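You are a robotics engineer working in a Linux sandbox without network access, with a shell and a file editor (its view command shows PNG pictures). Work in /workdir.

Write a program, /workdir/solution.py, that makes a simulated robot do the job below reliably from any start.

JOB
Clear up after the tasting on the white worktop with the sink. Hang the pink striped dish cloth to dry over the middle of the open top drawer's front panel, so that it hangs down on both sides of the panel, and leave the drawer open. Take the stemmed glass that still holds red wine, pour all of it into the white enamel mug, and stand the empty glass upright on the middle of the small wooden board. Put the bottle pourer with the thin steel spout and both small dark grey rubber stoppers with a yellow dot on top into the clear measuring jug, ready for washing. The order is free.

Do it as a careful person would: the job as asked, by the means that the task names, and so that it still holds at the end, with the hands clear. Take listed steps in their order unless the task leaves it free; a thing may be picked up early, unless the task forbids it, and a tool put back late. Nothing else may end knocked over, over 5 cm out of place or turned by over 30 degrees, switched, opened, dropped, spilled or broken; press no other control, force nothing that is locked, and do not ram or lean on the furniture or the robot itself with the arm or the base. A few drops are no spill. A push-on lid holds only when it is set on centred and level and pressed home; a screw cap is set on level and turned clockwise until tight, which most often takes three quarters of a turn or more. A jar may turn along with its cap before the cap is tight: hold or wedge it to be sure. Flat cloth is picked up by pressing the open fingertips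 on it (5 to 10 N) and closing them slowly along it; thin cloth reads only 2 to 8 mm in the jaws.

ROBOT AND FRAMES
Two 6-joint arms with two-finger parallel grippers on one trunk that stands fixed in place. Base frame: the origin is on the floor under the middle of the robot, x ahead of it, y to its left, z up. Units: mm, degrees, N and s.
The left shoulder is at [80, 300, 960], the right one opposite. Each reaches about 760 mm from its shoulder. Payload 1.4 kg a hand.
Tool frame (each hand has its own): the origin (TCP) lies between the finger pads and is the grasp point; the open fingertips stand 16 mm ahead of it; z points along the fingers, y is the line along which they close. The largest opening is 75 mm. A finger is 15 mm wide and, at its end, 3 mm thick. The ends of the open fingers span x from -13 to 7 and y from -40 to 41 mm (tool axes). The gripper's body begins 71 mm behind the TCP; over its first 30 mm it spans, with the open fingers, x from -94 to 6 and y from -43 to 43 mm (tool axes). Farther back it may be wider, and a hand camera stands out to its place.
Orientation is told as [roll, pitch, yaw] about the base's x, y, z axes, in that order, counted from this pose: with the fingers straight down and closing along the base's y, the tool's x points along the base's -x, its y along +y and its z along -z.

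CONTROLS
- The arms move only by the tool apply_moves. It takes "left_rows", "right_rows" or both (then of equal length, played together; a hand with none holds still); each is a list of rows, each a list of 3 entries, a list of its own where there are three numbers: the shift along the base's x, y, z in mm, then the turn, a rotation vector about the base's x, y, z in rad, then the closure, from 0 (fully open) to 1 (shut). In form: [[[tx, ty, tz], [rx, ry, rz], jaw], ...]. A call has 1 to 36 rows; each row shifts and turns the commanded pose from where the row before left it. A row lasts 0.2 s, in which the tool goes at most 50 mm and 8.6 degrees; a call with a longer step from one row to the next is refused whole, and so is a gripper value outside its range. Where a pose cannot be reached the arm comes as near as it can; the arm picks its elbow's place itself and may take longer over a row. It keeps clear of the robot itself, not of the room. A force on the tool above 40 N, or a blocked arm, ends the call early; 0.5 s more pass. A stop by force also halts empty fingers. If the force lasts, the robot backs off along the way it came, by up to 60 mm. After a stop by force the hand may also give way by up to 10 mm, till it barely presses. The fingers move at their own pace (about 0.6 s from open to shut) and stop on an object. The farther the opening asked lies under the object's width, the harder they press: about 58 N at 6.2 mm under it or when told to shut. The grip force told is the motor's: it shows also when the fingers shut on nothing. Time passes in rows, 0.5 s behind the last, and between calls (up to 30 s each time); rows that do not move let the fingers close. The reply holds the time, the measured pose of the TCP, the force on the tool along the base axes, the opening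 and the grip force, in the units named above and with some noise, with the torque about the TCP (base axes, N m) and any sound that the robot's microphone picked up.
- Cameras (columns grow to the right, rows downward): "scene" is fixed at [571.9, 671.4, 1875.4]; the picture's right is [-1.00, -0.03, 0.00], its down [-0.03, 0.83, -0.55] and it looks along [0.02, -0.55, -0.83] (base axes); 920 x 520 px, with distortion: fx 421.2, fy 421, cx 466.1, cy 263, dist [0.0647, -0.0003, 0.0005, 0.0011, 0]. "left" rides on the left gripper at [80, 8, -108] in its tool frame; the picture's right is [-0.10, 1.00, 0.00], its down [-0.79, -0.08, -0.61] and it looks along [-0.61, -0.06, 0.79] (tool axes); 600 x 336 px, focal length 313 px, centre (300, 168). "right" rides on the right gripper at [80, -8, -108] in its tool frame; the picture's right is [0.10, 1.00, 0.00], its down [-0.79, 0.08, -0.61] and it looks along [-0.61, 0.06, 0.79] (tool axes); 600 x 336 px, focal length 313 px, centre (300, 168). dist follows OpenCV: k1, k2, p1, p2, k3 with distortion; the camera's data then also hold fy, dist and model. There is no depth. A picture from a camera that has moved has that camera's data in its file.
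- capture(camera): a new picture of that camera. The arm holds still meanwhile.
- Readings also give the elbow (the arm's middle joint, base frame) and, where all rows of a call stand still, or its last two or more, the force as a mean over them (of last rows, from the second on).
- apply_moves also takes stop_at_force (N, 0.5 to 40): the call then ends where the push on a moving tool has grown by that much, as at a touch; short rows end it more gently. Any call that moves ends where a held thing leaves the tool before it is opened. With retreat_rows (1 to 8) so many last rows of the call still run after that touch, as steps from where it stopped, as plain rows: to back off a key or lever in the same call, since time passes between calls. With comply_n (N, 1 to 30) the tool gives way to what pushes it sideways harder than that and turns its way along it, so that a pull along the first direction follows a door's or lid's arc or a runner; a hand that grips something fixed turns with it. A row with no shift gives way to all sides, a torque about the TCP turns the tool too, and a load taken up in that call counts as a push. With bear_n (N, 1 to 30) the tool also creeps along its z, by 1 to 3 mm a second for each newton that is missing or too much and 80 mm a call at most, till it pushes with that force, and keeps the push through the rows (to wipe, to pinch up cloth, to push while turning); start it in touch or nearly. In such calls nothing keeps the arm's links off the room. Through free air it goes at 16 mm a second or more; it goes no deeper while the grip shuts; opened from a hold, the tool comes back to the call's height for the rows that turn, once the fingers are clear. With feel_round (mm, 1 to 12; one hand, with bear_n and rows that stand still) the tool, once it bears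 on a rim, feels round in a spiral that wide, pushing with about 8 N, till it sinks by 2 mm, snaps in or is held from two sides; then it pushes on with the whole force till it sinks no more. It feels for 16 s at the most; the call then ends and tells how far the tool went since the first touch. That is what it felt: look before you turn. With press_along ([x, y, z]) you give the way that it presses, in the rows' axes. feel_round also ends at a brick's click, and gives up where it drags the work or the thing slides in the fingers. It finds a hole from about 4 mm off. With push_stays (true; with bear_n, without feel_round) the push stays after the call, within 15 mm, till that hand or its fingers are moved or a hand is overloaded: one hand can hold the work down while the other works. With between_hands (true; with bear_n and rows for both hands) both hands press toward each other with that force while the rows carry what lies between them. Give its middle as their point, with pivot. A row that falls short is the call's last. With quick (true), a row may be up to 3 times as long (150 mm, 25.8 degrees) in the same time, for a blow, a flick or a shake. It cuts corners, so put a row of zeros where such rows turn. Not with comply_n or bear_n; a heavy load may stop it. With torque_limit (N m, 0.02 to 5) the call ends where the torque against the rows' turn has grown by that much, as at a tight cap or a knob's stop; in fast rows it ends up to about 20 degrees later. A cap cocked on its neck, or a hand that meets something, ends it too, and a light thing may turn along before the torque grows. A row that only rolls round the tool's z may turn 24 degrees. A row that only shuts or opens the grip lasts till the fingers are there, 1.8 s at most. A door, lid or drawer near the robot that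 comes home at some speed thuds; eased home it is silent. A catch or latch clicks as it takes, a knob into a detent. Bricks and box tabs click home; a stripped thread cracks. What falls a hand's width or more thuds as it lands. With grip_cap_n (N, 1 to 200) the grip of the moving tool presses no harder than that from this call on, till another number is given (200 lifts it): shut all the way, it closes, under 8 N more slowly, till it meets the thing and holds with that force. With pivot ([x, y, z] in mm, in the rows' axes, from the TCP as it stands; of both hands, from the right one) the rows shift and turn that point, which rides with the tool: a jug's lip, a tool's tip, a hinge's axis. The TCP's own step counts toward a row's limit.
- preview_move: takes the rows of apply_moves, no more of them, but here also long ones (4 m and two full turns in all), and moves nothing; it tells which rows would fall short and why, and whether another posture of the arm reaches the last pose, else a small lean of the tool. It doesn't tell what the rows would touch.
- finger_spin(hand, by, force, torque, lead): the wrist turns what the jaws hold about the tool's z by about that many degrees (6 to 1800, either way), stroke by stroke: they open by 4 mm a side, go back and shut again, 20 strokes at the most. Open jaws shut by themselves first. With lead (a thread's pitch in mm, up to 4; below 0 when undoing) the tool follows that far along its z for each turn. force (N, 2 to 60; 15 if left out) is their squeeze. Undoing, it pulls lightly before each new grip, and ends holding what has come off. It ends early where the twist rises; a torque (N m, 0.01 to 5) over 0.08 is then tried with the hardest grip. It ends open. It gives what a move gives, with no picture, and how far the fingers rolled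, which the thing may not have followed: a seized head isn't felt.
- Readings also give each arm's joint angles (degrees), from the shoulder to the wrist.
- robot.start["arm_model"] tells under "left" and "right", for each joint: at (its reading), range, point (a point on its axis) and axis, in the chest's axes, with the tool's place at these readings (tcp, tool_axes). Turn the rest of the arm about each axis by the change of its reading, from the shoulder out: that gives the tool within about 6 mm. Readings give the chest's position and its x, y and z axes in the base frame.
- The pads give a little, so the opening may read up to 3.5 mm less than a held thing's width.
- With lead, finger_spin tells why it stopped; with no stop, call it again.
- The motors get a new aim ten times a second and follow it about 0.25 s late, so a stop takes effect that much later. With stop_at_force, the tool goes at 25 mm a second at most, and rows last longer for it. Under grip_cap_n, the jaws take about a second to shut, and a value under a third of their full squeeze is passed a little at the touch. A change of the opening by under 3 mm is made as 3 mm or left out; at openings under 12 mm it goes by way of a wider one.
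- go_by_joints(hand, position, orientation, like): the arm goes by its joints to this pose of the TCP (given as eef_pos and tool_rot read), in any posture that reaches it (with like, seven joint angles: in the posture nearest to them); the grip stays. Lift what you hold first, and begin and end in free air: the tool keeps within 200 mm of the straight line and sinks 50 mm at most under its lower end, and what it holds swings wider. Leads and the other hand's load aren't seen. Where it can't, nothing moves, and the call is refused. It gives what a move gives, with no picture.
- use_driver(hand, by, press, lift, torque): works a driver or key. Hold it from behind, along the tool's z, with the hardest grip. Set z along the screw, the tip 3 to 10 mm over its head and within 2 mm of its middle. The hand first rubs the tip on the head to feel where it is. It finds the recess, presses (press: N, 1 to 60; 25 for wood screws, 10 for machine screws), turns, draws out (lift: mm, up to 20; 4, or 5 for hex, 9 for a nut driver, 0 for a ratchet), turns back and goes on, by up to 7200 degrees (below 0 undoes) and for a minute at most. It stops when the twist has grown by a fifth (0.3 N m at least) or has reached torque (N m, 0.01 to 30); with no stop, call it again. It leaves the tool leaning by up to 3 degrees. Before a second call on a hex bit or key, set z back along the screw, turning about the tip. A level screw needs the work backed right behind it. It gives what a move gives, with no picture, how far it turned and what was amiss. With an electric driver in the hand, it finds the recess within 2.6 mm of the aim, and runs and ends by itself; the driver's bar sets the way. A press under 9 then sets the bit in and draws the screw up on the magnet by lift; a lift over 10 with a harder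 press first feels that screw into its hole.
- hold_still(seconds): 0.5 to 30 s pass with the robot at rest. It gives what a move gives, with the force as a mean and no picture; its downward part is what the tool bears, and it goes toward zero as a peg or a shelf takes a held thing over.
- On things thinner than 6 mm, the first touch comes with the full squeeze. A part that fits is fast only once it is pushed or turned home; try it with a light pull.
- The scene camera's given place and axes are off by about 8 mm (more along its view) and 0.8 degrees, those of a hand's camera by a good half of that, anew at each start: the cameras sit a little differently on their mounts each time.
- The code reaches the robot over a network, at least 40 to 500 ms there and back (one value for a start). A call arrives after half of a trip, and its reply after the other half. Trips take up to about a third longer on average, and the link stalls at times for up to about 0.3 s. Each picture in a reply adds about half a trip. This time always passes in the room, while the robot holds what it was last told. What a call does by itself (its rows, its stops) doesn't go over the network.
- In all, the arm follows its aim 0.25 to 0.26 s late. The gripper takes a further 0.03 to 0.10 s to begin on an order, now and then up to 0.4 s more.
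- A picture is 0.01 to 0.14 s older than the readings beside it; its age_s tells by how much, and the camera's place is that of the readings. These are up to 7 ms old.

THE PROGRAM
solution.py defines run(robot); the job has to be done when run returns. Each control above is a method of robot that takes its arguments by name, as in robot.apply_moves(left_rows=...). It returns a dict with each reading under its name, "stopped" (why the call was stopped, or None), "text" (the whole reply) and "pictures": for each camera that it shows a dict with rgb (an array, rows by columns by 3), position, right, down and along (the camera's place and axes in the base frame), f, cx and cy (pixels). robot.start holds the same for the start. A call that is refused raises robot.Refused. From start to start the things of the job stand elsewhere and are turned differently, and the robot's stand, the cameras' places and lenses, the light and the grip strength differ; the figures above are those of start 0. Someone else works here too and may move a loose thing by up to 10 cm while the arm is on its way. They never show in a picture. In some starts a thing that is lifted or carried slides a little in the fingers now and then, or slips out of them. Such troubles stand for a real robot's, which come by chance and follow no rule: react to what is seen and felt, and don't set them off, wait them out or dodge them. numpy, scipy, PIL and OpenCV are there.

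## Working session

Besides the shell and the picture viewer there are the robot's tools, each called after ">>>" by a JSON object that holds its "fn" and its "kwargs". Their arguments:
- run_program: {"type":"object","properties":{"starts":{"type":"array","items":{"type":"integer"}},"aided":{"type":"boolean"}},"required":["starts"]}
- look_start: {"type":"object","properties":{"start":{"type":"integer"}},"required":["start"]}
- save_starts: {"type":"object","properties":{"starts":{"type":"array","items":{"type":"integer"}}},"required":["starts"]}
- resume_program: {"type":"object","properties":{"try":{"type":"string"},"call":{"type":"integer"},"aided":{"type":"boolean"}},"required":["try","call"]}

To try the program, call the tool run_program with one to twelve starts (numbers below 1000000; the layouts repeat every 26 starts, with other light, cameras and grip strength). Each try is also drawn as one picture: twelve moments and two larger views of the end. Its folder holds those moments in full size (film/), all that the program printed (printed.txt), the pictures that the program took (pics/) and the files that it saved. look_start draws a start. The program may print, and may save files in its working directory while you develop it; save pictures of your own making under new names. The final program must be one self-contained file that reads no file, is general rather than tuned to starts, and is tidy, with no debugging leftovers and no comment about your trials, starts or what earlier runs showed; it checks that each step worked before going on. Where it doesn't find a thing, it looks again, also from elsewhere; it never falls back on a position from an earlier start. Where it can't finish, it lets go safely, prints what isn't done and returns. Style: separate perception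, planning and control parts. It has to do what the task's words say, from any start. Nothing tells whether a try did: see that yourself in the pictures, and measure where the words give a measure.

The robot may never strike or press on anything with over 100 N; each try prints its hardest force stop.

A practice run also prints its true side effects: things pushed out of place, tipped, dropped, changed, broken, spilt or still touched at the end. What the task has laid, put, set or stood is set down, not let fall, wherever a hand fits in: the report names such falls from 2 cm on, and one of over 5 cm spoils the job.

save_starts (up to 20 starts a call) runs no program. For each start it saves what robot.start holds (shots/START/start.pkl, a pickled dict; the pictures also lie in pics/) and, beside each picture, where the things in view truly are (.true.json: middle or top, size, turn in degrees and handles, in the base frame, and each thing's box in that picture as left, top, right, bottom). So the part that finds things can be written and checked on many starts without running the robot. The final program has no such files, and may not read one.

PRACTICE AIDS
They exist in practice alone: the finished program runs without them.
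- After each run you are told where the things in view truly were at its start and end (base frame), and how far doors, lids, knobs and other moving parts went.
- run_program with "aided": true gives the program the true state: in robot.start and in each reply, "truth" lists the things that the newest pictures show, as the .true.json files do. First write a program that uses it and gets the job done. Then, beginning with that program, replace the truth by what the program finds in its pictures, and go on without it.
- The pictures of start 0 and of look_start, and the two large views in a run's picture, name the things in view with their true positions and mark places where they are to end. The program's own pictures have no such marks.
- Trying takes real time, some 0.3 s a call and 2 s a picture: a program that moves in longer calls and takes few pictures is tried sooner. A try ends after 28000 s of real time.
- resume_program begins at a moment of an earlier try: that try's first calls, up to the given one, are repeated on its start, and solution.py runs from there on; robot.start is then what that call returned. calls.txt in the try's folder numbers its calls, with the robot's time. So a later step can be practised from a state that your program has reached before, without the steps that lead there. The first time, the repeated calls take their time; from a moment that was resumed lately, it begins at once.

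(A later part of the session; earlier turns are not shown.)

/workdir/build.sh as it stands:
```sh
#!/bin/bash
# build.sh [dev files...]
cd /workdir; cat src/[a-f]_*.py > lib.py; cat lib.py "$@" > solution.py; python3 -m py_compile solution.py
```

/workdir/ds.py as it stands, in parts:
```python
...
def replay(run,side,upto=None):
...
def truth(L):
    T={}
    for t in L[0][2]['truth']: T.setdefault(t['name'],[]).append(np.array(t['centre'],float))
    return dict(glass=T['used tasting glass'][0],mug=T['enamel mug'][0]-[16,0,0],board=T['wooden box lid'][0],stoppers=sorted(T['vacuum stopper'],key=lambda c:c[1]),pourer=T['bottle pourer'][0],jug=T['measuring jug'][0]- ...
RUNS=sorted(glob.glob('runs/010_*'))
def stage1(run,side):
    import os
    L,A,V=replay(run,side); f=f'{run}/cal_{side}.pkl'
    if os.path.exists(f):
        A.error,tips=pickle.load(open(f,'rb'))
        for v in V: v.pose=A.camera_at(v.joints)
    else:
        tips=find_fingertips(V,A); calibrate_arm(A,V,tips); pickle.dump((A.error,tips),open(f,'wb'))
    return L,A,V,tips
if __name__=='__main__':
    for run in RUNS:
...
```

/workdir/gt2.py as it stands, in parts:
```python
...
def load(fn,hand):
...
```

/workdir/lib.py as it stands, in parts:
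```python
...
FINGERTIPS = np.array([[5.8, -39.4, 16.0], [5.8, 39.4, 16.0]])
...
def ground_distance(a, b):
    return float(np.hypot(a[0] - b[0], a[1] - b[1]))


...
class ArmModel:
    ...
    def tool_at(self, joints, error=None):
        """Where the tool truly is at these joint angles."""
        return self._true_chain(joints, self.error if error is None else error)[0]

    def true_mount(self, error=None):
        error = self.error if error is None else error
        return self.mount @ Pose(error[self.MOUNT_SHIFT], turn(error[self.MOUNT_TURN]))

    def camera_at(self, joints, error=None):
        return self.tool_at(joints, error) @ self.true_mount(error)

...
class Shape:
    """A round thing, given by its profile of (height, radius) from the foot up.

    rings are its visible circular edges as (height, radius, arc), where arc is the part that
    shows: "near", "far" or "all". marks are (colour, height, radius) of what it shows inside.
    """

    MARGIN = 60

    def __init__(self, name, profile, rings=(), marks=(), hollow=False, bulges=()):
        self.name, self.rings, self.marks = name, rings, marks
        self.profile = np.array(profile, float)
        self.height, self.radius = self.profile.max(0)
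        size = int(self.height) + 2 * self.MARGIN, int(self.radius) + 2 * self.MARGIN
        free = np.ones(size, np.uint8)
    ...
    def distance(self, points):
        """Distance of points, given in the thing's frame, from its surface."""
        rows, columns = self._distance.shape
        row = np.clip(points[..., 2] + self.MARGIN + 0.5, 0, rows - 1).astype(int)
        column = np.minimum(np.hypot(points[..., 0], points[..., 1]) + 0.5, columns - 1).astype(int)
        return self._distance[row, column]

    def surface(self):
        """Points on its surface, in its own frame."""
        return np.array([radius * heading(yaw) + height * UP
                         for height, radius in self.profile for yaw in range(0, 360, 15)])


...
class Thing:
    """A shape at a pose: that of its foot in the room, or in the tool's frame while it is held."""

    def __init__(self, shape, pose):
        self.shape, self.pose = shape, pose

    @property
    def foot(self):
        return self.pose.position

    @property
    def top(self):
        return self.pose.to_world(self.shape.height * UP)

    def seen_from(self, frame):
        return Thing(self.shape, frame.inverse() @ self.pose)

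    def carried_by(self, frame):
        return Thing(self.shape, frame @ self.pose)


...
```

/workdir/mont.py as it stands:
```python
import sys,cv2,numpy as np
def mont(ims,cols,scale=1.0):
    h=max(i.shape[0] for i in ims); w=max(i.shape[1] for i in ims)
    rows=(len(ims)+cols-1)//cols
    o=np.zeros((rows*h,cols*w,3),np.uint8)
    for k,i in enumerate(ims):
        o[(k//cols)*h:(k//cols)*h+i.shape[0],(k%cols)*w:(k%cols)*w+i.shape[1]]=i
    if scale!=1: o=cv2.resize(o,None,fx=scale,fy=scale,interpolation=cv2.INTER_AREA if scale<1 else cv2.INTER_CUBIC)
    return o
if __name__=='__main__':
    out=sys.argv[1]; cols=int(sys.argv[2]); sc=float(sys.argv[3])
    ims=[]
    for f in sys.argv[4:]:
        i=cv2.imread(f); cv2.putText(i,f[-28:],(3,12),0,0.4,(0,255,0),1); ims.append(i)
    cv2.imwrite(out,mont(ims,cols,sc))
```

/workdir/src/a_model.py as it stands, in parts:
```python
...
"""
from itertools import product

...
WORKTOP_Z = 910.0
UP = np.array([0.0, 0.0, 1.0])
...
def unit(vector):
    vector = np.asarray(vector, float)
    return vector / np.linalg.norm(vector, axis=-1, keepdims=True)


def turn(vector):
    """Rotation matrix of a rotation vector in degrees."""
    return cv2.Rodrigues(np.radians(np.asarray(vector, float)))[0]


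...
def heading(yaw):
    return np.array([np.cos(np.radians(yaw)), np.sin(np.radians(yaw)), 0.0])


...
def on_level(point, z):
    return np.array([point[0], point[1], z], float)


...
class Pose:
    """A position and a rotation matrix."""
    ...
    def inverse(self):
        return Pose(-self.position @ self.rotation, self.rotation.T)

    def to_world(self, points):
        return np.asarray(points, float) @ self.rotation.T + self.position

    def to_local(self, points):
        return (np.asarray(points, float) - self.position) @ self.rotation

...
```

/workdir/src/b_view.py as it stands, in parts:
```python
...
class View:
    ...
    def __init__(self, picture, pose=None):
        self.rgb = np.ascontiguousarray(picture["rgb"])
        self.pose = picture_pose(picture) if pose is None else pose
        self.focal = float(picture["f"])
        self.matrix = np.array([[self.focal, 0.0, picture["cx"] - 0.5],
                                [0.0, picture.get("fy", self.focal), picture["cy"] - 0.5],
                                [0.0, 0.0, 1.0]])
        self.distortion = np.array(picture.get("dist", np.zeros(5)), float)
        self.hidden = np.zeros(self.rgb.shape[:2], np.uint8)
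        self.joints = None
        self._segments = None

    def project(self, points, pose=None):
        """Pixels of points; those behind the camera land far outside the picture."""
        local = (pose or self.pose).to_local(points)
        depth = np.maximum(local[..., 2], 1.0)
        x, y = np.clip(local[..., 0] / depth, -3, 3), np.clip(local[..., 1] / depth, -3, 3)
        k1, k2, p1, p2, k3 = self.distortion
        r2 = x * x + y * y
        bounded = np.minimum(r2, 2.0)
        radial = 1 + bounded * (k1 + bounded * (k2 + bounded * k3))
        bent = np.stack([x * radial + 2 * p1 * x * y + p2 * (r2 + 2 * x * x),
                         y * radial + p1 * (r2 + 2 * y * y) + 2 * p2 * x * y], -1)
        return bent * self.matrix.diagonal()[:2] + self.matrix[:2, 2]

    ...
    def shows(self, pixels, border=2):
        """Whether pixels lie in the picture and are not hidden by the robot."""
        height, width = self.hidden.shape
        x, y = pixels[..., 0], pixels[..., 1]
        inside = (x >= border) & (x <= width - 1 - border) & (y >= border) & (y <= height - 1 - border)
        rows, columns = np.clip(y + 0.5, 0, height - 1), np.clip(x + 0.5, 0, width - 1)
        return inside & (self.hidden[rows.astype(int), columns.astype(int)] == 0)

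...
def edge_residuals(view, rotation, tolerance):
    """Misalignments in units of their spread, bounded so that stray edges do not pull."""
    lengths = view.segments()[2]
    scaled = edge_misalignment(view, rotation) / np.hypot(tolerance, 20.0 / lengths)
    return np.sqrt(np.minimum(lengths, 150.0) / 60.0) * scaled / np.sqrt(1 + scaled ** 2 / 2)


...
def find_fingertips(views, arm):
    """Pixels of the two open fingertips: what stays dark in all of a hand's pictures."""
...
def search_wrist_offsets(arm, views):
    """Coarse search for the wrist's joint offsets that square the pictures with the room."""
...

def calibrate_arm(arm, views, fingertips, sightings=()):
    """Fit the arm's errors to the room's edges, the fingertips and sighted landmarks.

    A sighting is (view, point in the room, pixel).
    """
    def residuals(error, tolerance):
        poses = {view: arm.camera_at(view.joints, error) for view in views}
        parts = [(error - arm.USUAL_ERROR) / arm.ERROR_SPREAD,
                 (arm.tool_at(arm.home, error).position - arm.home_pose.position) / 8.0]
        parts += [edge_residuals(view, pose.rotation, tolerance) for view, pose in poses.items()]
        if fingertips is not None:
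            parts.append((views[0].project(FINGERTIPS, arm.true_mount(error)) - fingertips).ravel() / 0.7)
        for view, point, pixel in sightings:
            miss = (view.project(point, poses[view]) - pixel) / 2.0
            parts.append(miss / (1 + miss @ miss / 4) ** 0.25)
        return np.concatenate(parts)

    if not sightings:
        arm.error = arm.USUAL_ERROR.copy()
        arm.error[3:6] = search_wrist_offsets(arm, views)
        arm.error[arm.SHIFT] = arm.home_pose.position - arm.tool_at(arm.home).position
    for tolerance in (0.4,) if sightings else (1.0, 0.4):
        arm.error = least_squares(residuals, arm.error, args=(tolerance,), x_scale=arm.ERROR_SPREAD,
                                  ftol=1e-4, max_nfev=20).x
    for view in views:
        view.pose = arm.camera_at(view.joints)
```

```bash
cd /workdir; cat > src/a_things.py <<'E'


# ======================================================================================
# What the things look like
# ======================================================================================

class Shape:
    """A round thing, given by its profile of (height, radius) from the foot up.

    rings are circular edges as (height, radius, arc), where arc is the part that shows: "near",
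    "far" or "all". marks are (colour, height, radius) of patches of colour round the axis.
    bulges are further profiles that a hand has to keep clear of.
    """

    MARGIN = 60
    ARCS = {"near": np.linspace(-70, 70, 7), "far": np.linspace(110, 250, 7),
            "all": np.arange(11.25, 360, 22.5)}

    def __init__(self, name, profile, rings=(), marks=(), hollow=False, bulges=(), flanks=None):
        self.name, self.marks = name, marks
        self.profile = np.array(profile, float)
        self.height, self.radius = self.profile.max(0)
        self.rings = np.array([(z, r, np.radians(a)) for z, r, arc in rings for a in self.ARCS[arc]])
        self.flanks = self._flanks(*(flanks or (0.0, self.height)))
        self._distance = self._distance_table(hollow, bulges)

    def _flanks(self, lowest, highest):
        """(height, radius, slope) at even steps along the steep parts of the profile."""
        flanks = []
        for (z0, r0), (z1, r1) in zip(self.profile, self.profile[1:]):
            if z1 - z0 > 0.6 * abs(r1 - r0):
                count = int((z1 - z0) / (highest - lowest) * 14) + 1
                flanks += [(z0 + share * (z1 - z0), r0 + share * (r1 - r0), (r1 - r0) / (z1 - z0))
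                           for share in (np.arange(count) + 0.5) / count]
        return np.array([flank for flank in flanks if lowest <= flank[0] <= highest])

    def _distance_table(self, hollow, bulges):
        free = np.ones((int(self.height) + 2 * self.MARGIN, int(self.radius) + 2 * self.MARGIN), np.uint8)
        wall = [(0, 0), *self.profile] + ([] if hollow else [(self.height, 0)])
        lines = [np.round(np.array(line)[:, ::-1] + [0, self.MARGIN]).astype(np.int32)
                 for line in (wall, *bulges)]
        cv2.polylines(free, lines, False, 0)
        if not hollow:
            cv2.fillPoly(free, lines[:1], 0)
        return cv2.distanceTransform(free, cv2.DIST_L2, cv2.DIST_MASK_PRECISE)

    def distance(self, points):
        """Distance of points, given in the thing's frame, from its surface."""
        rows, columns = self._distance.shape
        row = np.clip(points[..., 2] + self.MARGIN + 0.5, 0, rows - 1).astype(int)
        column = np.minimum(np.hypot(points[..., 0], points[..., 1]) + 0.5, columns - 1).astype(int)
        return self._distance[row, column]

    def surface(self):
        """Points on its surface, in its own frame."""
        return np.array([radius * heading(yaw) + height * UP
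                         for height, radius in self.profile for yaw in range(0, 360, 15)])

    def outline(self, eyes):
        """For each eye, in the thing's frame: points on the edges it sees, and their directions."""
        away, facing = np.hypot(eyes[:, :1], eyes[:, 1:2]), np.arctan2(eyes[:, 1:2], eyes[:, :1])
        z, radius, slope = np.tile(self.flanks, (2, 1)).T
        graze = np.arccos(np.clip((radius + slope * (eyes[:, 2:] - z)) / away, -1.0, 1.0))
        angle = facing + graze * np.repeat([-1.0, 1.0], len(self.flanks))
        cos, sin, one = np.cos(angle), np.sin(angle), np.ones_like(angle)
        points = [np.stack([radius * cos, radius * sin, z * one], -1)]
        directions = [np.stack([slope * cos, slope * sin, one], -1)]
        z, radius, angle = self.rings.T
        cos, sin = np.cos(facing + angle), np.sin(facing + angle)
        points.append(np.stack([radius * cos, radius * sin, z + 0 * cos], -1))
        directions.append(np.stack([-sin, cos, 0 * cos], -1))
        return np.hstack(points), np.hstack(directions)

    def patches(self):
        """Colours with the points, in its own frame, that show them."""
        return [(colour, np.array([z * UP + radius * heading(yaw) for yaw in range(0, 360, 60)]))
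                for colour, z, radius in self.marks]


class Board(Shape):
    """The small wooden board: a flat box, which a hand treats as a disc."""

    HALF = np.array([80.0, 50.0])

    def __init__(self):
        super().__init__("board", [(0, 90), (10, 90)])

    def outline(self, eyes):
        points, directions = [], []
        for axis, side in product((0, 1), (-1, 1)):
            along, out = np.eye(3)[1 - axis], side * np.eye(3)[axis]
            edge = self.HALF[axis] * out + np.outer(np.linspace(-0.9, 0.9, 9) * self.HALF[1 - axis], along)
            far_side = eyes @ out < self.HALF[axis]
            points.append(edge + (far_side * self.height)[:, None, None] * UP)
            directions.append(np.broadcast_to(along, points[-1].shape))
        return np.hstack(points), np.hstack(directions)

    def patches(self):
        return [("wood", np.array([(x, y, self.height) for x in (-70, -25, 25, 70) for y in (-40, 0, 40)]))]


class Fixture:
    """Furniture, given by straight edges as (first end, last end, number of points on it)."""

    def __init__(self, name, edges):
        self.name = name
        self.points = np.vstack([np.linspace(a, b, count) for a, b, count in edges])
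        self.directions = np.vstack([[unit(np.subtract(b, a))] * count for a, b, count in edges])

    def outline(self, eyes):
        return (np.broadcast_to(part, (len(eyes), *part.shape)) for part in (self.points, self.directions))

    def patches(self):
        return []


GLASS = Shape(
    "glass", [(0, 33.5), (2, 33.5), (8, 4.5), (57, 4.5), (68, 22), (83, 28.5), (100, 32), (125, 30), (152, 23.5)],
    rings=[(1, 33.5, "all"), (152, 23.5, "all")], marks=[("wine", 76, 14)])
EMPTY_GLASS = Shape("glass", GLASS.profile, rings=[(1, 33.5, "all"), (152, 23.5, "all")])
MUG = Shape(
    "mug", [(0, 41), (5, 42), (80, 43)],
    rings=[(1, 41, "near"), (79, 42, "all")], marks=[("white", 40, 25)])
STOPPER = Shape(
    "stopper", [(0, 10.5), (18, 10.5), (18, 17), (29, 17), (34, 5)],
    rings=[(0, 10.5, "near"), (29, 17, "far")], marks=[("dark", 18, 8), ("yellow", 33, 1.5)])
POURER = Shape(
    "pourer", [(2, 10), (25, 10), (25, 16), (30, 16), (33, 5), (73, 3)],
    rings=[(2, 10, "near"), (25, 16, "near"), (30, 16, "far")], marks=[("black", 8, 5)],
    bulges=[[(33, 5), (73, 11)]], flanks=(0, 42))
JUG = Shape(
    "jug", [(1, 49), (147, 59)], rings=[(2, 49, "all"), (147, 59, "all")], hollow=True,
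    bulges=[[(120, 57), (147, 72), (147, 59)]])
BOARD = Board()

CLOTH_LENGTH = 300.0
PANEL_TOP_Z, PANEL_WIDTH, PANEL_THICKNESS, PANEL_HEIGHT = 878.0, 594.0, 19.0, 135.0
PANEL = Fixture("drawer", [
    ((-9.5, -280, 0), (-9.5, 280, 0), 14), ((9.5, -280, 0), (9.5, 280, 0), 14),
    ((-9.5, -280, -PANEL_HEIGHT), (-9.5, 280, -PANEL_HEIGHT), 10),
    ((-9.5, -297, -10), (-9.5, -297, -125), 10), ((-9.5, 297, -10), (-9.5, 297, -125), 10),
    ((-43, -95, -67), (-43, 95, -67), 6), ((-43, -95, -79), (-43, 95, -79), 6)])
WORKTOP_EDGE = Fixture("worktop", [((0, -500, z), (0, 600, z), 45) for z in (0, -30)])


class Thing:
    """A shape at a pose: that of its foot in the room, or in the tool's frame while it is held."""

    def __init__(self, shape, pose, match=1.0):
        self.shape, self.pose, self.match = shape, pose, match

    @property
    def foot(self):
        return self.pose.position

    @property
    def top(self):
        return self.pose.to_world(self.shape.height * UP)

    def seen_from(self, frame):
        return Thing(self.shape, frame.inverse() @ self.pose)

    def carried_by(self, frame):
        return Thing(self.shape, frame @ self.pose)


def standing(shape, place, z=WORKTOP_Z):
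    return Thing(shape, Pose(on_level(place, z), np.eye(3)))
E
cat > src/c_find.py <<'E'


# ======================================================================================
# Perception: finding the things
# ======================================================================================

def colour_masks(rgb):
    """Where a picture shows each colour of interest, judged against the white of the worktop."""
    smooth = cv2.GaussianBlur(rgb, (0, 0), 0.7).astype(np.float32)
    bright = smooth.max(2)
    pale = (bright - smooth.min(2) < 0.25 * bright) & (bright > 70)
    white = np.percentile(smooth[pale], 80, axis=0) if pale.sum() > 2000 else np.array([210, 200, 190])
    hue, saturation, value = cv2.split(cv2.cvtColor(smooth / np.float32(white), cv2.COLOR_RGB2HSV))
    red = (hue > 335) | (hue < 16)
    return {
        "dark": (value < 0.45) & (saturation * value < 0.08),
        "black": value < 0.22,
        "wine": (value < 0.36) & (saturation > 0.35) & red,
        "white": (value > 0.55) & (saturation < 0.16),
        "yellow": (hue > 28) & (hue < 64) & (saturation > 0.5) & (value > 0.35),
        "wood": (hue > 17) & (hue < 42) & (saturation > 0.33) & (value > 0.42),
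        "pink": ((hue > 315) | (hue < 2)) & (saturation > 0.12) & (saturation < 0.6) & (value > 0.42),
    }


def edge_fields(rgb):
    """Edge directions as doubled angles, with faint and strong edges weighted nearly alike."""
    levels = cv2.GaussianBlur(np.log(rgb.astype(np.float32) + 25.0), (0, 0), 0.8)
    gx, gy = cv2.Scharr(levels, cv2.CV_32F, 1, 0), cv2.Scharr(levels, cv2.CV_32F, 0, 1)
    energy = (gx * gx + gy * gy).sum(2)
    field = np.dstack([(gy * gy - gx * gx).sum(2), -2 * (gx * gy).sum(2)])
    floor = 3.0 * np.median(energy) + 1e-4
    sharp = field / (energy + floor)[..., None]
    crisp = field / (cv2.dilate(energy, np.ones((5, 5))) + floor)[..., None]
    sharp = cv2.GaussianBlur(0.4 * sharp + 0.6 * crisp, (0, 0), 0.9)
    return {"sharp": sharp, "broad": 1.5 * cv2.GaussianBlur(sharp, (0, 0), 2.5)}


def sample(image, pixels):
    """Values of a float image at pixels of shape (rows, columns, 2)."""
    return cv2.remap(image, pixels.astype(np.float32), None, cv2.INTER_LINEAR)


def evidence(shape, view, rotation, places, field):
    """For each place: summed edge agreement, edge points in sight, and the same per colour."""
    points, directions = shape.outline((view.pose.position - places) @ rotation)
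    points = points @ rotation.T + places[:, None]
    pixels = view.project(points)
    dx, dy = np.moveaxis(view.project(points + directions @ rotation.T) - pixels, -1, 0)
    found = sample(view.edges[field], pixels)
    agreement = (found[..., 0] * (dx * dx - dy * dy) + found[..., 1] * 2 * dx * dy) / (dx * dx + dy * dy + 1e-9)
    seen = view.shows(pixels)
    parts = [((agreement * seen).mean(1), seen.mean(1))]
    for colour, spots in shape.patches():
        pixels = view.project(spots @ rotation.T + places[:, None])
        seen = view.shows(pixels)
        parts.append(((sample(view.colours[colour], pixels) * seen).mean(1), seen.mean(1)))
    return np.array(parts)


def match(shape, views, rotation, places, field="sharp"):
    """How well the shape at each place agrees with the pictures, from 0 to about 1."""
    total = sum(evidence(shape, view, rotation, places, field) for view in views)
    means = total[:, 0] / np.maximum(total[:, 1] + 0.04 * len(views), 0.6)
    return means[0] * np.prod(np.minimum(0.3 + means[1:], 1.0), axis=0)


def grid(*axes):
    return np.stack(np.meshgrid(*axes, indexing="ij"), -1).reshape(-1, len(axes))


def refine(thing, views, reach=8.0, heights=(0.0,), turns=((0, 0, 0),)):
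    """The best match within reach of the thing's place, trying these heights and turns as well."""
    pose, best = thing.pose, thing
    for span, choices in ((reach, turns), (reach / 4, ((0, 0, 0),))):
        steps = np.linspace(-span, span, 9)
        places = pose.position + grid(steps, steps, np.array(heights) * span / reach)
        best = None
        for rotation in (turn(swing) @ pose.rotation for swing in choices):
            scores = match(thing.shape, views, rotation, places)
            if best is None or scores.max() > best.match:
                best = Thing(thing.shape, Pose(places[scores.argmax()], rotation), scores.max())
        pose = best.pose
    return best


def candidates(shape, views, places, rotations=(np.eye(3),), count=4, apart=20.0):
    """The best few matches among these places and rotations, refined, the best first."""
    scores = np.array([match(shape, views, rotation, places, "broad") for rotation in rotations])
    found = []
    for _ in range(count):
        which, where = np.unravel_index(scores.argmax(), scores.shape)
        found.append(refine(Thing(shape, Pose(places[where], rotations[which])), views))
        scores[:, np.linalg.norm(places - places[where], axis=1) < apart] = -np.inf
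    return sorted(found, key=lambda thing: -thing.match)


def colour_share(views, colour, points):
    """For each point, the share of the pictures with it in sight that show the colour there."""
    hits, sights = 0.0, 0.0
    for view in views:
        pixels = view.project(points)
        seen = view.shows(pixels)
        hits = hits + seen * sample(view.colours[colour], pixels)
        sights = sights + seen
    return hits / np.maximum(sights, 1.0)


def worktop_places(front_x, step, centre=None, reach=130.0):
    """Places on the part of the worktop that the left arm serves, or round a centre."""
    places = grid(np.arange(front_x, front_x + 330.0, step), np.arange(-170.0, 640.0, step), [WORKTOP_Z])
    return places if centre is None else places[np.linalg.norm(places[:, :2] - centre[:2], axis=1) < reach]


def with_colour(shape, views, places):
    """Those places where the pictures show the shape's last colour mark, or the likeliest."""
    if not shape.patches():
        return places
    colour, spots = shape.patches()[-1]
    shares = colour_share(views, colour, places[:, None] + spots).mean(1)
    return places[shares >= 0.25 * shares.max()]


def find_round(shape, views, front_x, centre=None, count=4):
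    """Candidates for a round thing that stands on the worktop."""
    places = worktop_places(front_x, 3.0 if shape.radius < 20 else 5.0, centre)
    return candidates(shape, views, with_colour(shape, views, places)[:30000], count=count)


def find_jug(views, front_x, centre=None):
    """The jug, which may lean where it stands partly on the sink's rim."""
    leans = [(x, y, 0) for x in (-2.4, -1.2, 0, 1.2, 2.4) for y in (-2.4, -1.2, 0, 1.2, 2.4)]
    return refine(find_round(JUG, views, front_x, centre)[0], views, turns=leans)


def find_board(views, front_x):
    places = worktop_places(front_x, 6.0)
    wood = colour_share(views, "wood", places[:, None] + BOARD.height * UP)[:, 0] > 0.6
    if not wood.any():
        return Thing(BOARD, Pose(places[0], np.eye(3)), 0.0)
    near = places[np.linalg.norm(places - np.median(places[wood], axis=0), axis=1) < 30.0]
    board = candidates(BOARD, views, near, [turn(yaw * UP) for yaw in range(0, 180, 5)], count=1)[0]
    return refine(board, views, turns=[yaw * UP for yaw in (-3, -2, -1, 0, 1, 2, 3)])


def find_worktop_edge(views):
    places = grid(np.arange(520.0, 680.0, 1.0), [0.0], [WORKTOP_Z])
    return float(places[match(WORKTOP_EDGE, views, np.eye(3), places).argmax(), 0])


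def find_panel(views, front_x):
    """The open drawer's front panel; its foot is the middle of its top edge."""
    places = grid(np.arange(front_x - 220.0, front_x - 30.0, 4.0), np.arange(-420.0, 0.0, 4.0), [PANEL_TOP_Z])
    return candidates(PANEL, views, places)[0]
E
python3 - <<'E'
import re
s=open('/workdir/src/b_view.py').read()
s=s.replace('''        self._segments = None

    def project''','''        self._segments = None

    @cached_property
    def colours(self):
        return {name: mask.astype(np.float32) for name, mask in colour_masks(self.rgb).items()}

    @cached_property
    def edges(self):
        return edge_fields(self.rgb)

    def project''')
s=s.replace('''        k1, k2, p1, p2, k3 = self.distortion
''','''        if not self.distortion.any():
            return np.stack([x, y], -1) * self.matrix.diagonal()[:2] + self.matrix[:2, 2]
        k1, k2, p1, p2, k3 = self.distortion
''')
open('/workdir/src/b_view.py','w').write(s)
s=open('/workdir/src/a_model.py').read()
s=s.replace('from itertools','from functools import cached_property\nfrom itertools')
open('/workdir/src/a_model.py','w').write(s)
E
./build.sh; cat >> ds.py <<'E'
def draw(v,things,z=2):
    im=cv2.resize(v.rgb[...,::-1],None,fx=z,fy=z,interpolation=cv2.INTER_CUBIC)
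    for t in things:
        P,D=t.shape.outline(t.pose.to_local(v.pose.position)[None])
        for u in v.project(t.pose.to_world(P[0])): cv2.circle(im,tuple(np.round((u+.5)*z-.5).astype(int)),1,(0,255,0),-1)
    return np.ascontiguousarray(im[::-1,::-1])
E
cat > t2.py <<'E'
from ds import *
for run in RUNS:
    L,A,V,tips=stage1(run,'left'); T=truth(L); t0=time.time()
    fx=find_worktop_edge(V); out=[]
    def rep(n,c,t): out.append(f"{n}{(c[0].foot-t)[:2].round().astype(int)} "+'/'.join('%.2f'%x.match for x in c[:3]))
    S=find_round(STOPPER,V,fx); S[:2]=sorted(S[:2],key=lambda s:s.foot[1]); rep('st',S,T['stoppers'][0]); out.append(str((S[1].foot-T['stoppers'][1])[:2].round()))
    F=[find_round(s,V,fx) for s in(POURER,GLASS,MUG)]
    for n,c in zip(('pourer','glass','mug'),F): rep(n[:2],c,T[n])
    J=find_round(JUG,V,fx); j=find_jug(V,fx); rep('jug',[j]+J,T['jug']); out.append(str((j.top-T['jug'])[:2].round()))
    b=find_board(V,fx); rep('b',[b],T['board'])
    _,_,W,_=stage1(run,'right'); p=find_panel(W,fx); rep('pan',[p],T['drawer']-[202,0,0])
    print(run[-3:],fx,find_worktop_edge(W),*out,round(time.time()-t0),flush=True)
    if run.endswith('125'):
        th=S[:2]+[f[0] for f in F]+[j,b]; cv2.imwrite('v/a.png',mont([draw(V[k],th) for k in(1,2,4,6)]+[draw(W[k],[p,standing(WORKTOP_EDGE,(fx,0))]) for k in(0,1)],2,0.75))
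E
python3 t2.py
```

```text
110 576.0 580.0 st[-2  2] 0.27/0.31/0.01 [-2.  1.] po[0 0] 0.28/0.15/0.14 gl[-2  2] 0.15/0.10/0.05 mu[-4  1] 0.25/0.21/0.19 jug[2 1] 0.28/0.27/0.20 [9. 1.] b[0 2] 0.52 pan[3 0] 0.40 10
112 575.0 580.0 st[-4  0] 0.26/0.34/0.05 [-3.  0.] po[-3  0] 0.26/0.18/0.14 gl[-2  2] 0.15/0.11/0.05 mu[-6 -1] 0.20/0.20/0.19 jug[-2 -2] 0.29/0.28/0.22 [5. 4.] b[-4  4] 0.49 pan[2 4] 0.35 9
115 577.0 579.0 st[-1 -1] 0.30/0.31/0.01 [-2. -2.] po[ 0 -2] 0.28/0.16/0.15 gl[-2  0] 0.18/0.10/0.08 mu[-3 -1] 0.26/0.23/0.15 jug[ 2 -1] 0.27/0.26/0.22 [ 8. -1.] b[-1  0] 0.53 pan[4 0] 0.40 8
116 575.0 579.0 st[-2 -2] 0.22/0.26/0.01 [-2. -2.] po[-1 -2] 0.26/0.16/0.10 gl[-4 -1] 0.14/0.09/0.08 mu[-4 -2] 0.28/0.23/0.23 jug[ 2 -2] 0.30/0.30/0.25 [5. 1.] b[-4  2] 0.48 pan[2 1] 0.37 9
119 583.0 580.0 st[8 0] 0.37/0.38/0.01 [8. 1.] po[8 1] 0.29/0.20/0.16 gl[ 8 -1] 0.16/0.09/0.07 mu[ 9 -1] 0.27/0.22/0.21 jug[6 2] 0.26/0.26/0.23 [6. 2.] b[ 6 -3] 0.53 pan[4 1] 0.39 8
124 577.0 580.0 st[ 0 -2] 0.29/0.35/0.01 [ 0. -2.] po[ 0 -2] 0.28/0.17/0.16 gl[ 0 -1] 0.17/0.11/0.07 mu[-3 -2] 0.25/0.21/0.20 jug[ 3 -2] 0.27/0.27/0.24 [ 3. -2.] b[-3  0] 0.50 pan[4 0] 0.41 8
125 577.0 580.0 st[-1  2] 0.27/0.31/0.02 [-2.  1.] po[0 2] 0.29/0.15/0.12 gl[2 2] 0.17/0.08/0.07 mu[1 0] 0.24/0.20/0.18 jug[4 2] 0.26/0.25/0.21 [8. 5.] b[1 2] 0.59 pan[4 2] 0.36 9
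127 576.0 579.0 st[-2  0] 0.24/0.32/0.01 [-0. -1.] po[ 0 -1] 0.25/0.13/0.10 gl[1 0] 0.17/0.08/0.08 mu[ 0 -2] 0.20/0.19/0.17 jug[4 0] 0.29/0.29/0.21 [ 1. -0.] b[-1 -1] 0.51 pan[4 1] 0.45 9
131 578.0 582.0 st[0 1] 0.24/0.27/0.01 [-0. -0.] po[1 0] 0.28/0.11/0.09 gl[2 0] 0.17/0.10/0.07 mu[0 0] 0.26/0.20/0.17 jug[2 2] 0.27/0.26/0.21 [-2.  2.] b[-1  1] 0.53 pan[5 1] 0.29 11
148 576.0 579.0 st[-2  0] 0.29/0.30/0.01 [-2. -0.] po[0 0] 0.28/0.17/0.17 gl[0 1] 0.15/0.10/0.05 mu[-1  0] 0.27/0.25/0.17 jug[ 1 -1] 0.25/0.25/0.18 [7. 5.] b[-1  2] 0.47 pan[2 2] 0.47 12
```

View /workdir/v/a.png

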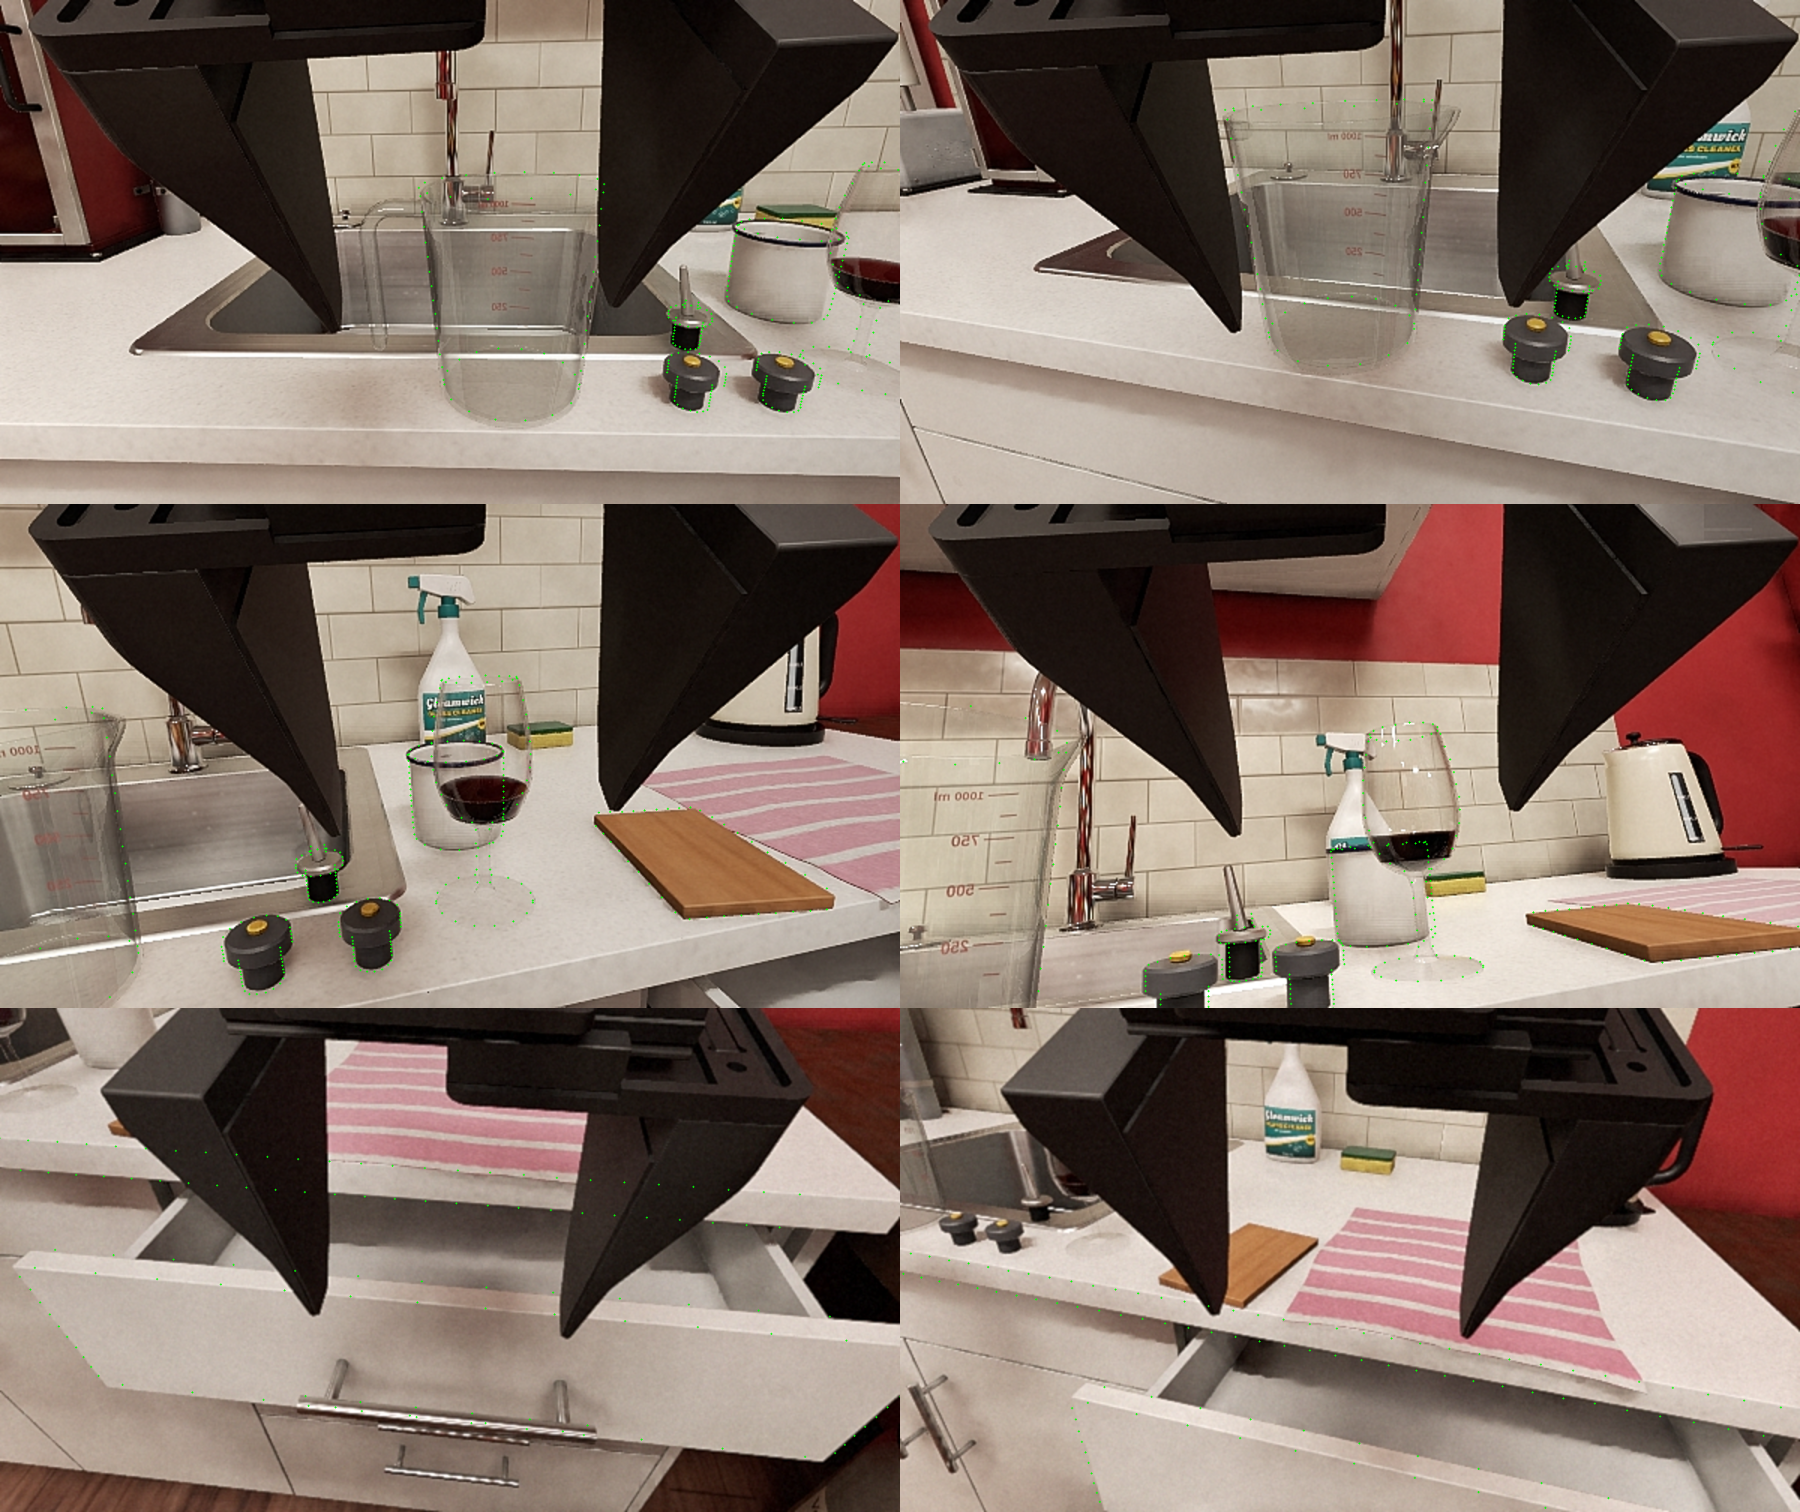

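```bash
cd /workdir; python3 - <<'E'
s=open('src/b_view.py').read()
i=s.index('def calibrate_arm')
s=s[:i]+'''def fit_arm(arm, views, fingertips, tolerance, sightings=(), slack=1.0):
    """Fit the arm's errors to the room's edges, the fingertips and sightings of things.

    A sighting is (view, thing, point, pixel); a thing may lie about slack from its given place.
    """
    things = list(dict.fromkeys(sighting[1] for sighting in sightings))

    def residuals(values):
        error, moves = values[:18], dict(zip(things, values[18:].reshape(-1, 2)))
        poses = {view: arm.camera_at(view.joints, error) for view in views}
        parts = [(error - arm.USUAL_ERROR) / arm.ERROR_SPREAD, values[18:] / slack,
                 (arm.tool_at(arm.home, error).position - arm.home_pose.position) / 6.0]
        parts += [edge_residuals(view, pose.rotation, tolerance) for view, pose in poses.items()]
        if fingertips is not None:
            parts.append((views[0].project(FINGERTIPS, arm.true_mount(error)) - fingertips).ravel() / 0.7)
        for view, thing, point, pixel in sightings:
            miss = view.project(point + [*moves[thing], 0.0], poses[view]) - pixel
            parts.append(miss / (1 + miss @ miss / 4) ** 0.35)
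        return np.concatenate(parts)

    scale = np.r_[arm.ERROR_SPREAD, np.full(2 * len(things), slack)]
    start = np.r_[arm.error, np.zeros(2 * len(things))]
    arm.error = least_squares(residuals, start, x_scale=scale, ftol=1e-4, max_nfev=20).x[:18]
    for view in views:
        view.pose = arm.camera_at(view.joints)


def calibrate_arm(arm, views):
    """Find the arm's errors from its pictures of the room; returns the fingertips' pixels."""
    fingertips = find_fingertips(views, arm)
    arm.error = arm.USUAL_ERROR.copy()
    arm.error[3:6] = search_wrist_offsets(arm, views)
    arm.error[arm.SHIFT] = arm.home_pose.position - arm.tool_at(arm.home).position
    for tolerance in (1.0, 0.4):
        fit_arm(arm, views, fingertips, tolerance)
    return fingertips
'''
# drop the scene levelling for now
open('src/b_view.py','w').write(s)
s=open('src/c_find.py').read()
s=s.replace('''    sharp = cv2.GaussianBlur(0.4 * sharp + 0.6 * crisp, (0, 0), 0.9)
    return {"sharp": sharp, "broad": 1.5 * cv2.GaussianBlur(sharp, (0, 0), 2.5)}''','''    field = 0.4 * sharp + 0.6 * crisp
    surround = cv2.GaussianBlur(field, (0, 0), 7.0)
    return {"sharp": cv2.GaussianBlur(field, (0, 0), 0.9) - 0.7 * surround,
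            "broad": 1.6 * (cv2.GaussianBlur(field, (0, 0), 2.6) - 0.7 * surround)}''')
s=s.replace('''        "black": value < 0.22,''','''        "black": value < 0.22,
        "line": cv2.morphologyEx(cv2.dilate(-value, np.ones((5, 5))), cv2.MORPH_TOPHAT, np.ones((11, 11))) > 0.3,''')
s+='''

def sight_things(views, things):
    """Where each picture shows each thing that it has well in sight, as sightings for fit_arm."""
    sightings = []
    for view, thing in product(views, things):
        middle = (thing.foot + thing.top) / 2
        pixel_size = np.linalg.norm(middle - view.pose.position) / view.focal
        steps = np.linspace(-8.0, 8.0, 25) * pixel_size
        shifts = grid(steps, steps) @ view.pose.rotation[:, :2].T
        total = evidence(thing.shape, view, thing.pose.rotation, thing.foot + shifts, "sharp")
        scores = match(thing.shape, [view], thing.pose.rotation, thing.foot + shifts)
        best = scores.argmax()
        if total[0, 1, best] > 0.7 and scores[best] > 0.2:
            sightings.append((view, thing, middle, view.project(middle + shifts[best])))
    return sightings
'''
open('src/c_find.py','w').write(s)
s=open('src/a_things.py').read()
s=s.replace('marks=[("white", 40, 25)]','marks=[("white", 40, 25), ("line", 79, 42)]')
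open('src/a_things.py','w').write(s)
s=open('ds.py').read()
s=s.replace("tips=find_fingertips(V,A); calibrate_arm(A,V,tips);","tips=calibrate_arm(A,V);")
i=s.index("if __name__"); j=s.index("def draw")
open('ds.py','w').write(s[:i]+s[j:])
E
./build.sh; cat > t2.py <<'E'
from ds import *
for run in RUNS:
    L,A,V,tips=stage1(run,'left'); T=truth(L); t0=time.time()
    fx=find_worktop_edge(V); out=[]
    def rep(n,c,t): out.append(f"{n}{(c[0].foot-t)[:2].round().astype(int)}"+'%.2f/%.2f'%(c[0].match,max([0]+[x.match for x in c if ground_distance(x.foot,t)>25])))
    th=find_round(STOPPER,V,fx)[:2]+[find_round(s,V,fx)[0] for s in(POURER,GLASS,MUG)]+[find_board(V,fx)]
    e0=A.error.copy(); S=sight_things(V,th); fit_arm(A,V,tips,.4,S,10.)
    th=[refine(t,V) for t in th]; S=sight_things(V,th); res=np.array([v.project(x)-u for v,t,x,u in S])
    print(run[-3:],len(S),'rms',np.sqrt((res**2).mean(0)),(A.error-e0)[[0,1,2,3,4,5,9,10,11,12,13,14]])
    S=find_round(STOPPER,V,fx); S[:2]=sorted(S[:2],key=lambda s:s.foot[1]); rep('st',S[:1]+S[2:],T['stoppers'][0])
    F=[find_round(s,V,fx,count=8) for s in(POURER,GLASS,MUG)]
    for n,c in zip(('pourer','glass','mug'),F): rep(n[:2],c,T[n])
    J=find_round(JUG,V,fx,count=8); j=find_jug(V,fx); rep('jug',[j]+J,T['jug']); out.append(str((j.top-T['jug'])[:2].round()))
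    b=find_board(V,fx); rep('b',[b],T['board'])
    _,B,W,tipr=stage1(run,'right'); S=sight_things(W,th); fit_arm(B,W,tipr,.4,S,1.5); res=np.array([v.project(x)-u for v,t,x,u in S])
    p=find_panel(W,fx); rep('pan',[p],T['drawer']-[202,0,0])
    print('   ',find_worktop_edge(V),find_worktop_edge(W),*out,len(S),np.sqrt((res**2).mean(0)),round(time.time()-t0),flush=True)
    pickle.dump((A.error,B.error),open(run+'/cal2.pkl','wb'))
E
python3 t2.py
```

```text
110 25 rms [1.4 0.6] [ 0.1 -0.3 -0.3  0.7 -0.1  0.  -0.   1.1 -0.9 -0.2 -0.   0.3]
    577.0 577.0 st[0 0]0.37/0.01 po[-1  0]0.29/0.19 gl[0 0]0.15/0.02 mu[-2  0]0.16/0.04 jug[2 0]0.21/0.09 [-4.  0.] b[0 0]0.44/0.00 pan[ 0 -1]0.36/0.00 9 [0.7 0.6] 22
112 25 rms [0.9 0.7] [ 0.1 -0.2 -0.6  0.9  0.2  0.1 -0.8  0.5 -1.9  0.4  0.   0.4]
    576.0 575.0 st[-2  1]0.37/0.01 po[-3  0]0.30/0.24 gl[-2  1]0.17/0.02 mu[-6  0]0.14/0.03 jug[-2 -2]0.22/0.07 [1. 4.] b[-2  2]0.41/0.00 pan[-2  0]0.31/0.00 8 [1.2 0.8] 21
115 26 rms [0.9 0.7] [ 0.1 -0.3 -0.1  0.6  0.3  0.1  1.  -0.6 -1.5  0.5 -0.   0.2]
    577.0 577.0 st[ 0 -2]0.39/0.01 po[ 0 -2]0.30/0.18 gl[ 0 -1]0.18/0.02 mu[-2 -2]0.15/0.04 jug[ 2 -2]0.21/0.09 [-2. -2.] b[ 0 -1]0.44/0.00 pan[ 0 -2]0.34/0.00 6 [1.2 0.9] 23
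116 20 rms [0.9 0.8] [-0.1 -0.4 -0.1  0.8  0.2 -0.   0.9 -0.9 -1.   0.6 -0.1  0.2]
    576.0 574.0 st[-1 -2]0.37/0.01 po[-2 -2]0.29/0.19 gl[-2 -1]0.19/0.02 mu[-4 -2]0.17/0.04 jug[ 0 -2]0.22/0.07 [ 0. -2.] b[-2 -1]0.41/0.00 pan[-3  2]0.28/0.00 4 [1.3 0.6] 19
119 25 rms [1.3 0.6] [-0.  -0.7  0.1  0.4 -0.1 -0.   6.1 -0.1 -3.6 -0.2  0.  -1.2]
    583.0 583.0 st[6 0]0.36/0.01 po[6 0]0.31/0.22 gl[6 0]0.17/0.01 mu[ 4 -1]0.12/0.03 jug[7 0]0.20/0.08 [ 1. -0.] b[6 0]0.43/0.00 pan[ 6 -1]0.32/0.00 6 [1.5 1. ] 18
124 21 rms [0.6 0.8] [-0.1 -0.2 -0.1  0.4  0.2 -0.   0.3 -1.2 -0.9  0.7  0.2 -0.3]
    577.0 578.0 st[ 0 -2]0.38/0.01 po[ 0 -2]0.30/0.21 gl[ 0 -1]0.18/0.01 mu[-2 -2]0.14/0.04 jug[ 3 -2]0.21/0.06 [-3. -5.] b[-2  0]0.40/0.00 pan[ 1 -4]0.29/0.00 6 [1.2 0.8] 19
125 24 rms [1.1 0.9] [ 0.1 -0.2 -0.2  0.3  0.   0.1  0.4  0.1 -0.2  0.   0.2  0. ]
    578.0 579.0 st[0 1]0.36/0.02 po[0 1]0.28/0.17 gl[1 1]0.14/0.03 mu[ 1 -1]0.16/0.04 jug[6 2]0.18/0.08 [6. 2.] b[ 2 -1]0.45/0.00 pan[2 0]0.32/0.00 6 [1.2 0.7] 20
127 23 rms [0.9 0.7] [-0.1 -0.6 -0.5  1.3  0.2 -0.   3.2 -1.4 -5.   0.7 -0.1  0.4]
    577.0 578.0 st[ 0 -1]0.38/0.01 po[-1 -1]0.28/0.15 gl[-1  0]0.17/0.02 mu[-2 -1]0.12/0.03 jug[ 2 -2]0.19/0.10 [-1. -2.] b[0 0]0.39/0.00 pan[ 2 -2]0.34/0.00 5 [1.  0.5] 18
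131 23 rms [1.2 0.4] [-0.1 -0.3 -0.3  0.7  0.1 -0.1  0.7 -0.9 -2.   0.5 -0.   0.3]
    579.0 579.0 st[0 0]0.36/0.02 po[1 1]0.29/0.12 gl[1 0]0.17/0.02 mu[2 0]0.17/0.04 jug[ 0 -1]0.19/0.06 [0. 5.] b[0 1]0.44/0.00 pan[ 1 -1]0.27/0.00 9 [2.  0.9] 17
148 22 rms [1.1 0.8] [-0.  -0.2 -0.   0.3  0.  -0.  -0.3 -0.5  0.5  0.2  0.2 -0. ]
    577.0 577.0 st[0 0]0.38/0.01 po[0 0]0.29/0.24 gl[0 0]0.16/0.02 mu[1 0]0.17/0.04 jug[2 0]0.19/0.07 [-4. -0.] b[1 0]0.44/0.00 pan[ 0 -2]0.40/0.00 6 [0.6 0.6] 17
```

```bash
cd /workdir; cat >> ds.py <<'E'
def stage2(run,side):
    L,A,V=replay(run,side); A.error=pickle.load(open(run+'/cal2.pkl','rb'))[side=='right']
    for v in V: v.pose=A.camera_at(v.joints)
    return L,A,V
E
cat > t3.py <<'E'
from ds import *
# average unwrapped edge evidence: side ortho planes through the jug's axis, per view
D=[]
for run in RUNS:
    L,A,V=stage2(run,'left'); T=truth(L)
    off=np.mean([refine(standing(STOPPER,s),V).foot-on_level(s,910) for s in T['stoppers']],0)
    D.append((V,on_level(T['jug'],910)+off,off,T))
def sc(p):
    x,y,lx,ly,r0,r1,z0,H=p
    S=Shape('j',[(z0,r0),(H,r1)],rings=[(z0,r0,'all'),(H,r1,'all')])
    return np.mean([match(S,V,turn([lx,ly,0]),(c+[x,y,0])[None])[0] for V,c,_,_ in D])
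p=np.array([2,0,0,-2,49,59,2,147.]); best=sc(p); print(best)
for it in range(3):
    for k,st in enumerate([1,1,.5,.5,1,1,1,1]):
        vals=[sc(p+np.eye(8)[k]*st*d) for d in range(-5,6)]; p=p+np.eye(8)[k]*st*(np.argmax(vals)-5)
        if it==2: print(k,p[k],(100*np.array(vals)))
print(p)
x,y,lx,ly,r0,r1,z0,H=p
S=Shape('j',[(z0,r0),(H,r1)],rings=[(z0,r0,'all'),(H,r1,'all')])
ims=[]
for i,k in((6,1),(6,2),(1,2),(1,1)):
    V,c,_,_=D[i]; t=Thing(S,Pose(c+[x,y,0],turn([lx,ly,0]))); v=V[k]; im=draw(v,[t],3); u=(np.array([599,335])-v.project(t.pose.to_world([0,0,85])))*3
    a,b=int(max(0,u[0]-330)),int(max(0,u[1]-330)); ims.append(im[b:b+660,a:a+660])
cv2.imwrite('v/a.png',mont(ims,2,.9))
E
python3 t3.py
```

```text
0.1857914023066034
0 3.0 [13.6 14.6 15.9 17.4 18.7 19.5 19.4 18.2 16.5 14.4 12.2]
1 0.0 [ 4.1  5.8  8.7 13.  17.5 19.5 18.5 15.7 12.8 10.5  9.4]
2 0.5 [13.3 14.1 15.9 17.8 19.2 19.5 18.5 16.6 15.1 13.8 12.6]
3 -2.5 [15.  16.1 17.2 18.2 19.1 19.5 19.5 18.9 18.2 17.3 16.3]
4 49.0 [14.4 15.  16.2 18.  19.4 19.5 17.8 14.3  9.9  5.9  2.9]
5 60.0 [17.2 17.4 18.  18.6 19.4 19.5 18.7 17.  15.  13.2 11.7]
6 1.0 [16.6 17.5 18.1 18.6 19.2 19.5 19.2 18.  17.  16.9 17.2]
7 146.0 [17.9 18.  18.2 18.5 19.1 19.5 19.5 19.3 19.1 18.6 18. ]
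[  3.    0.    0.5  -2.5  49.   60.    1.  146. ]
```

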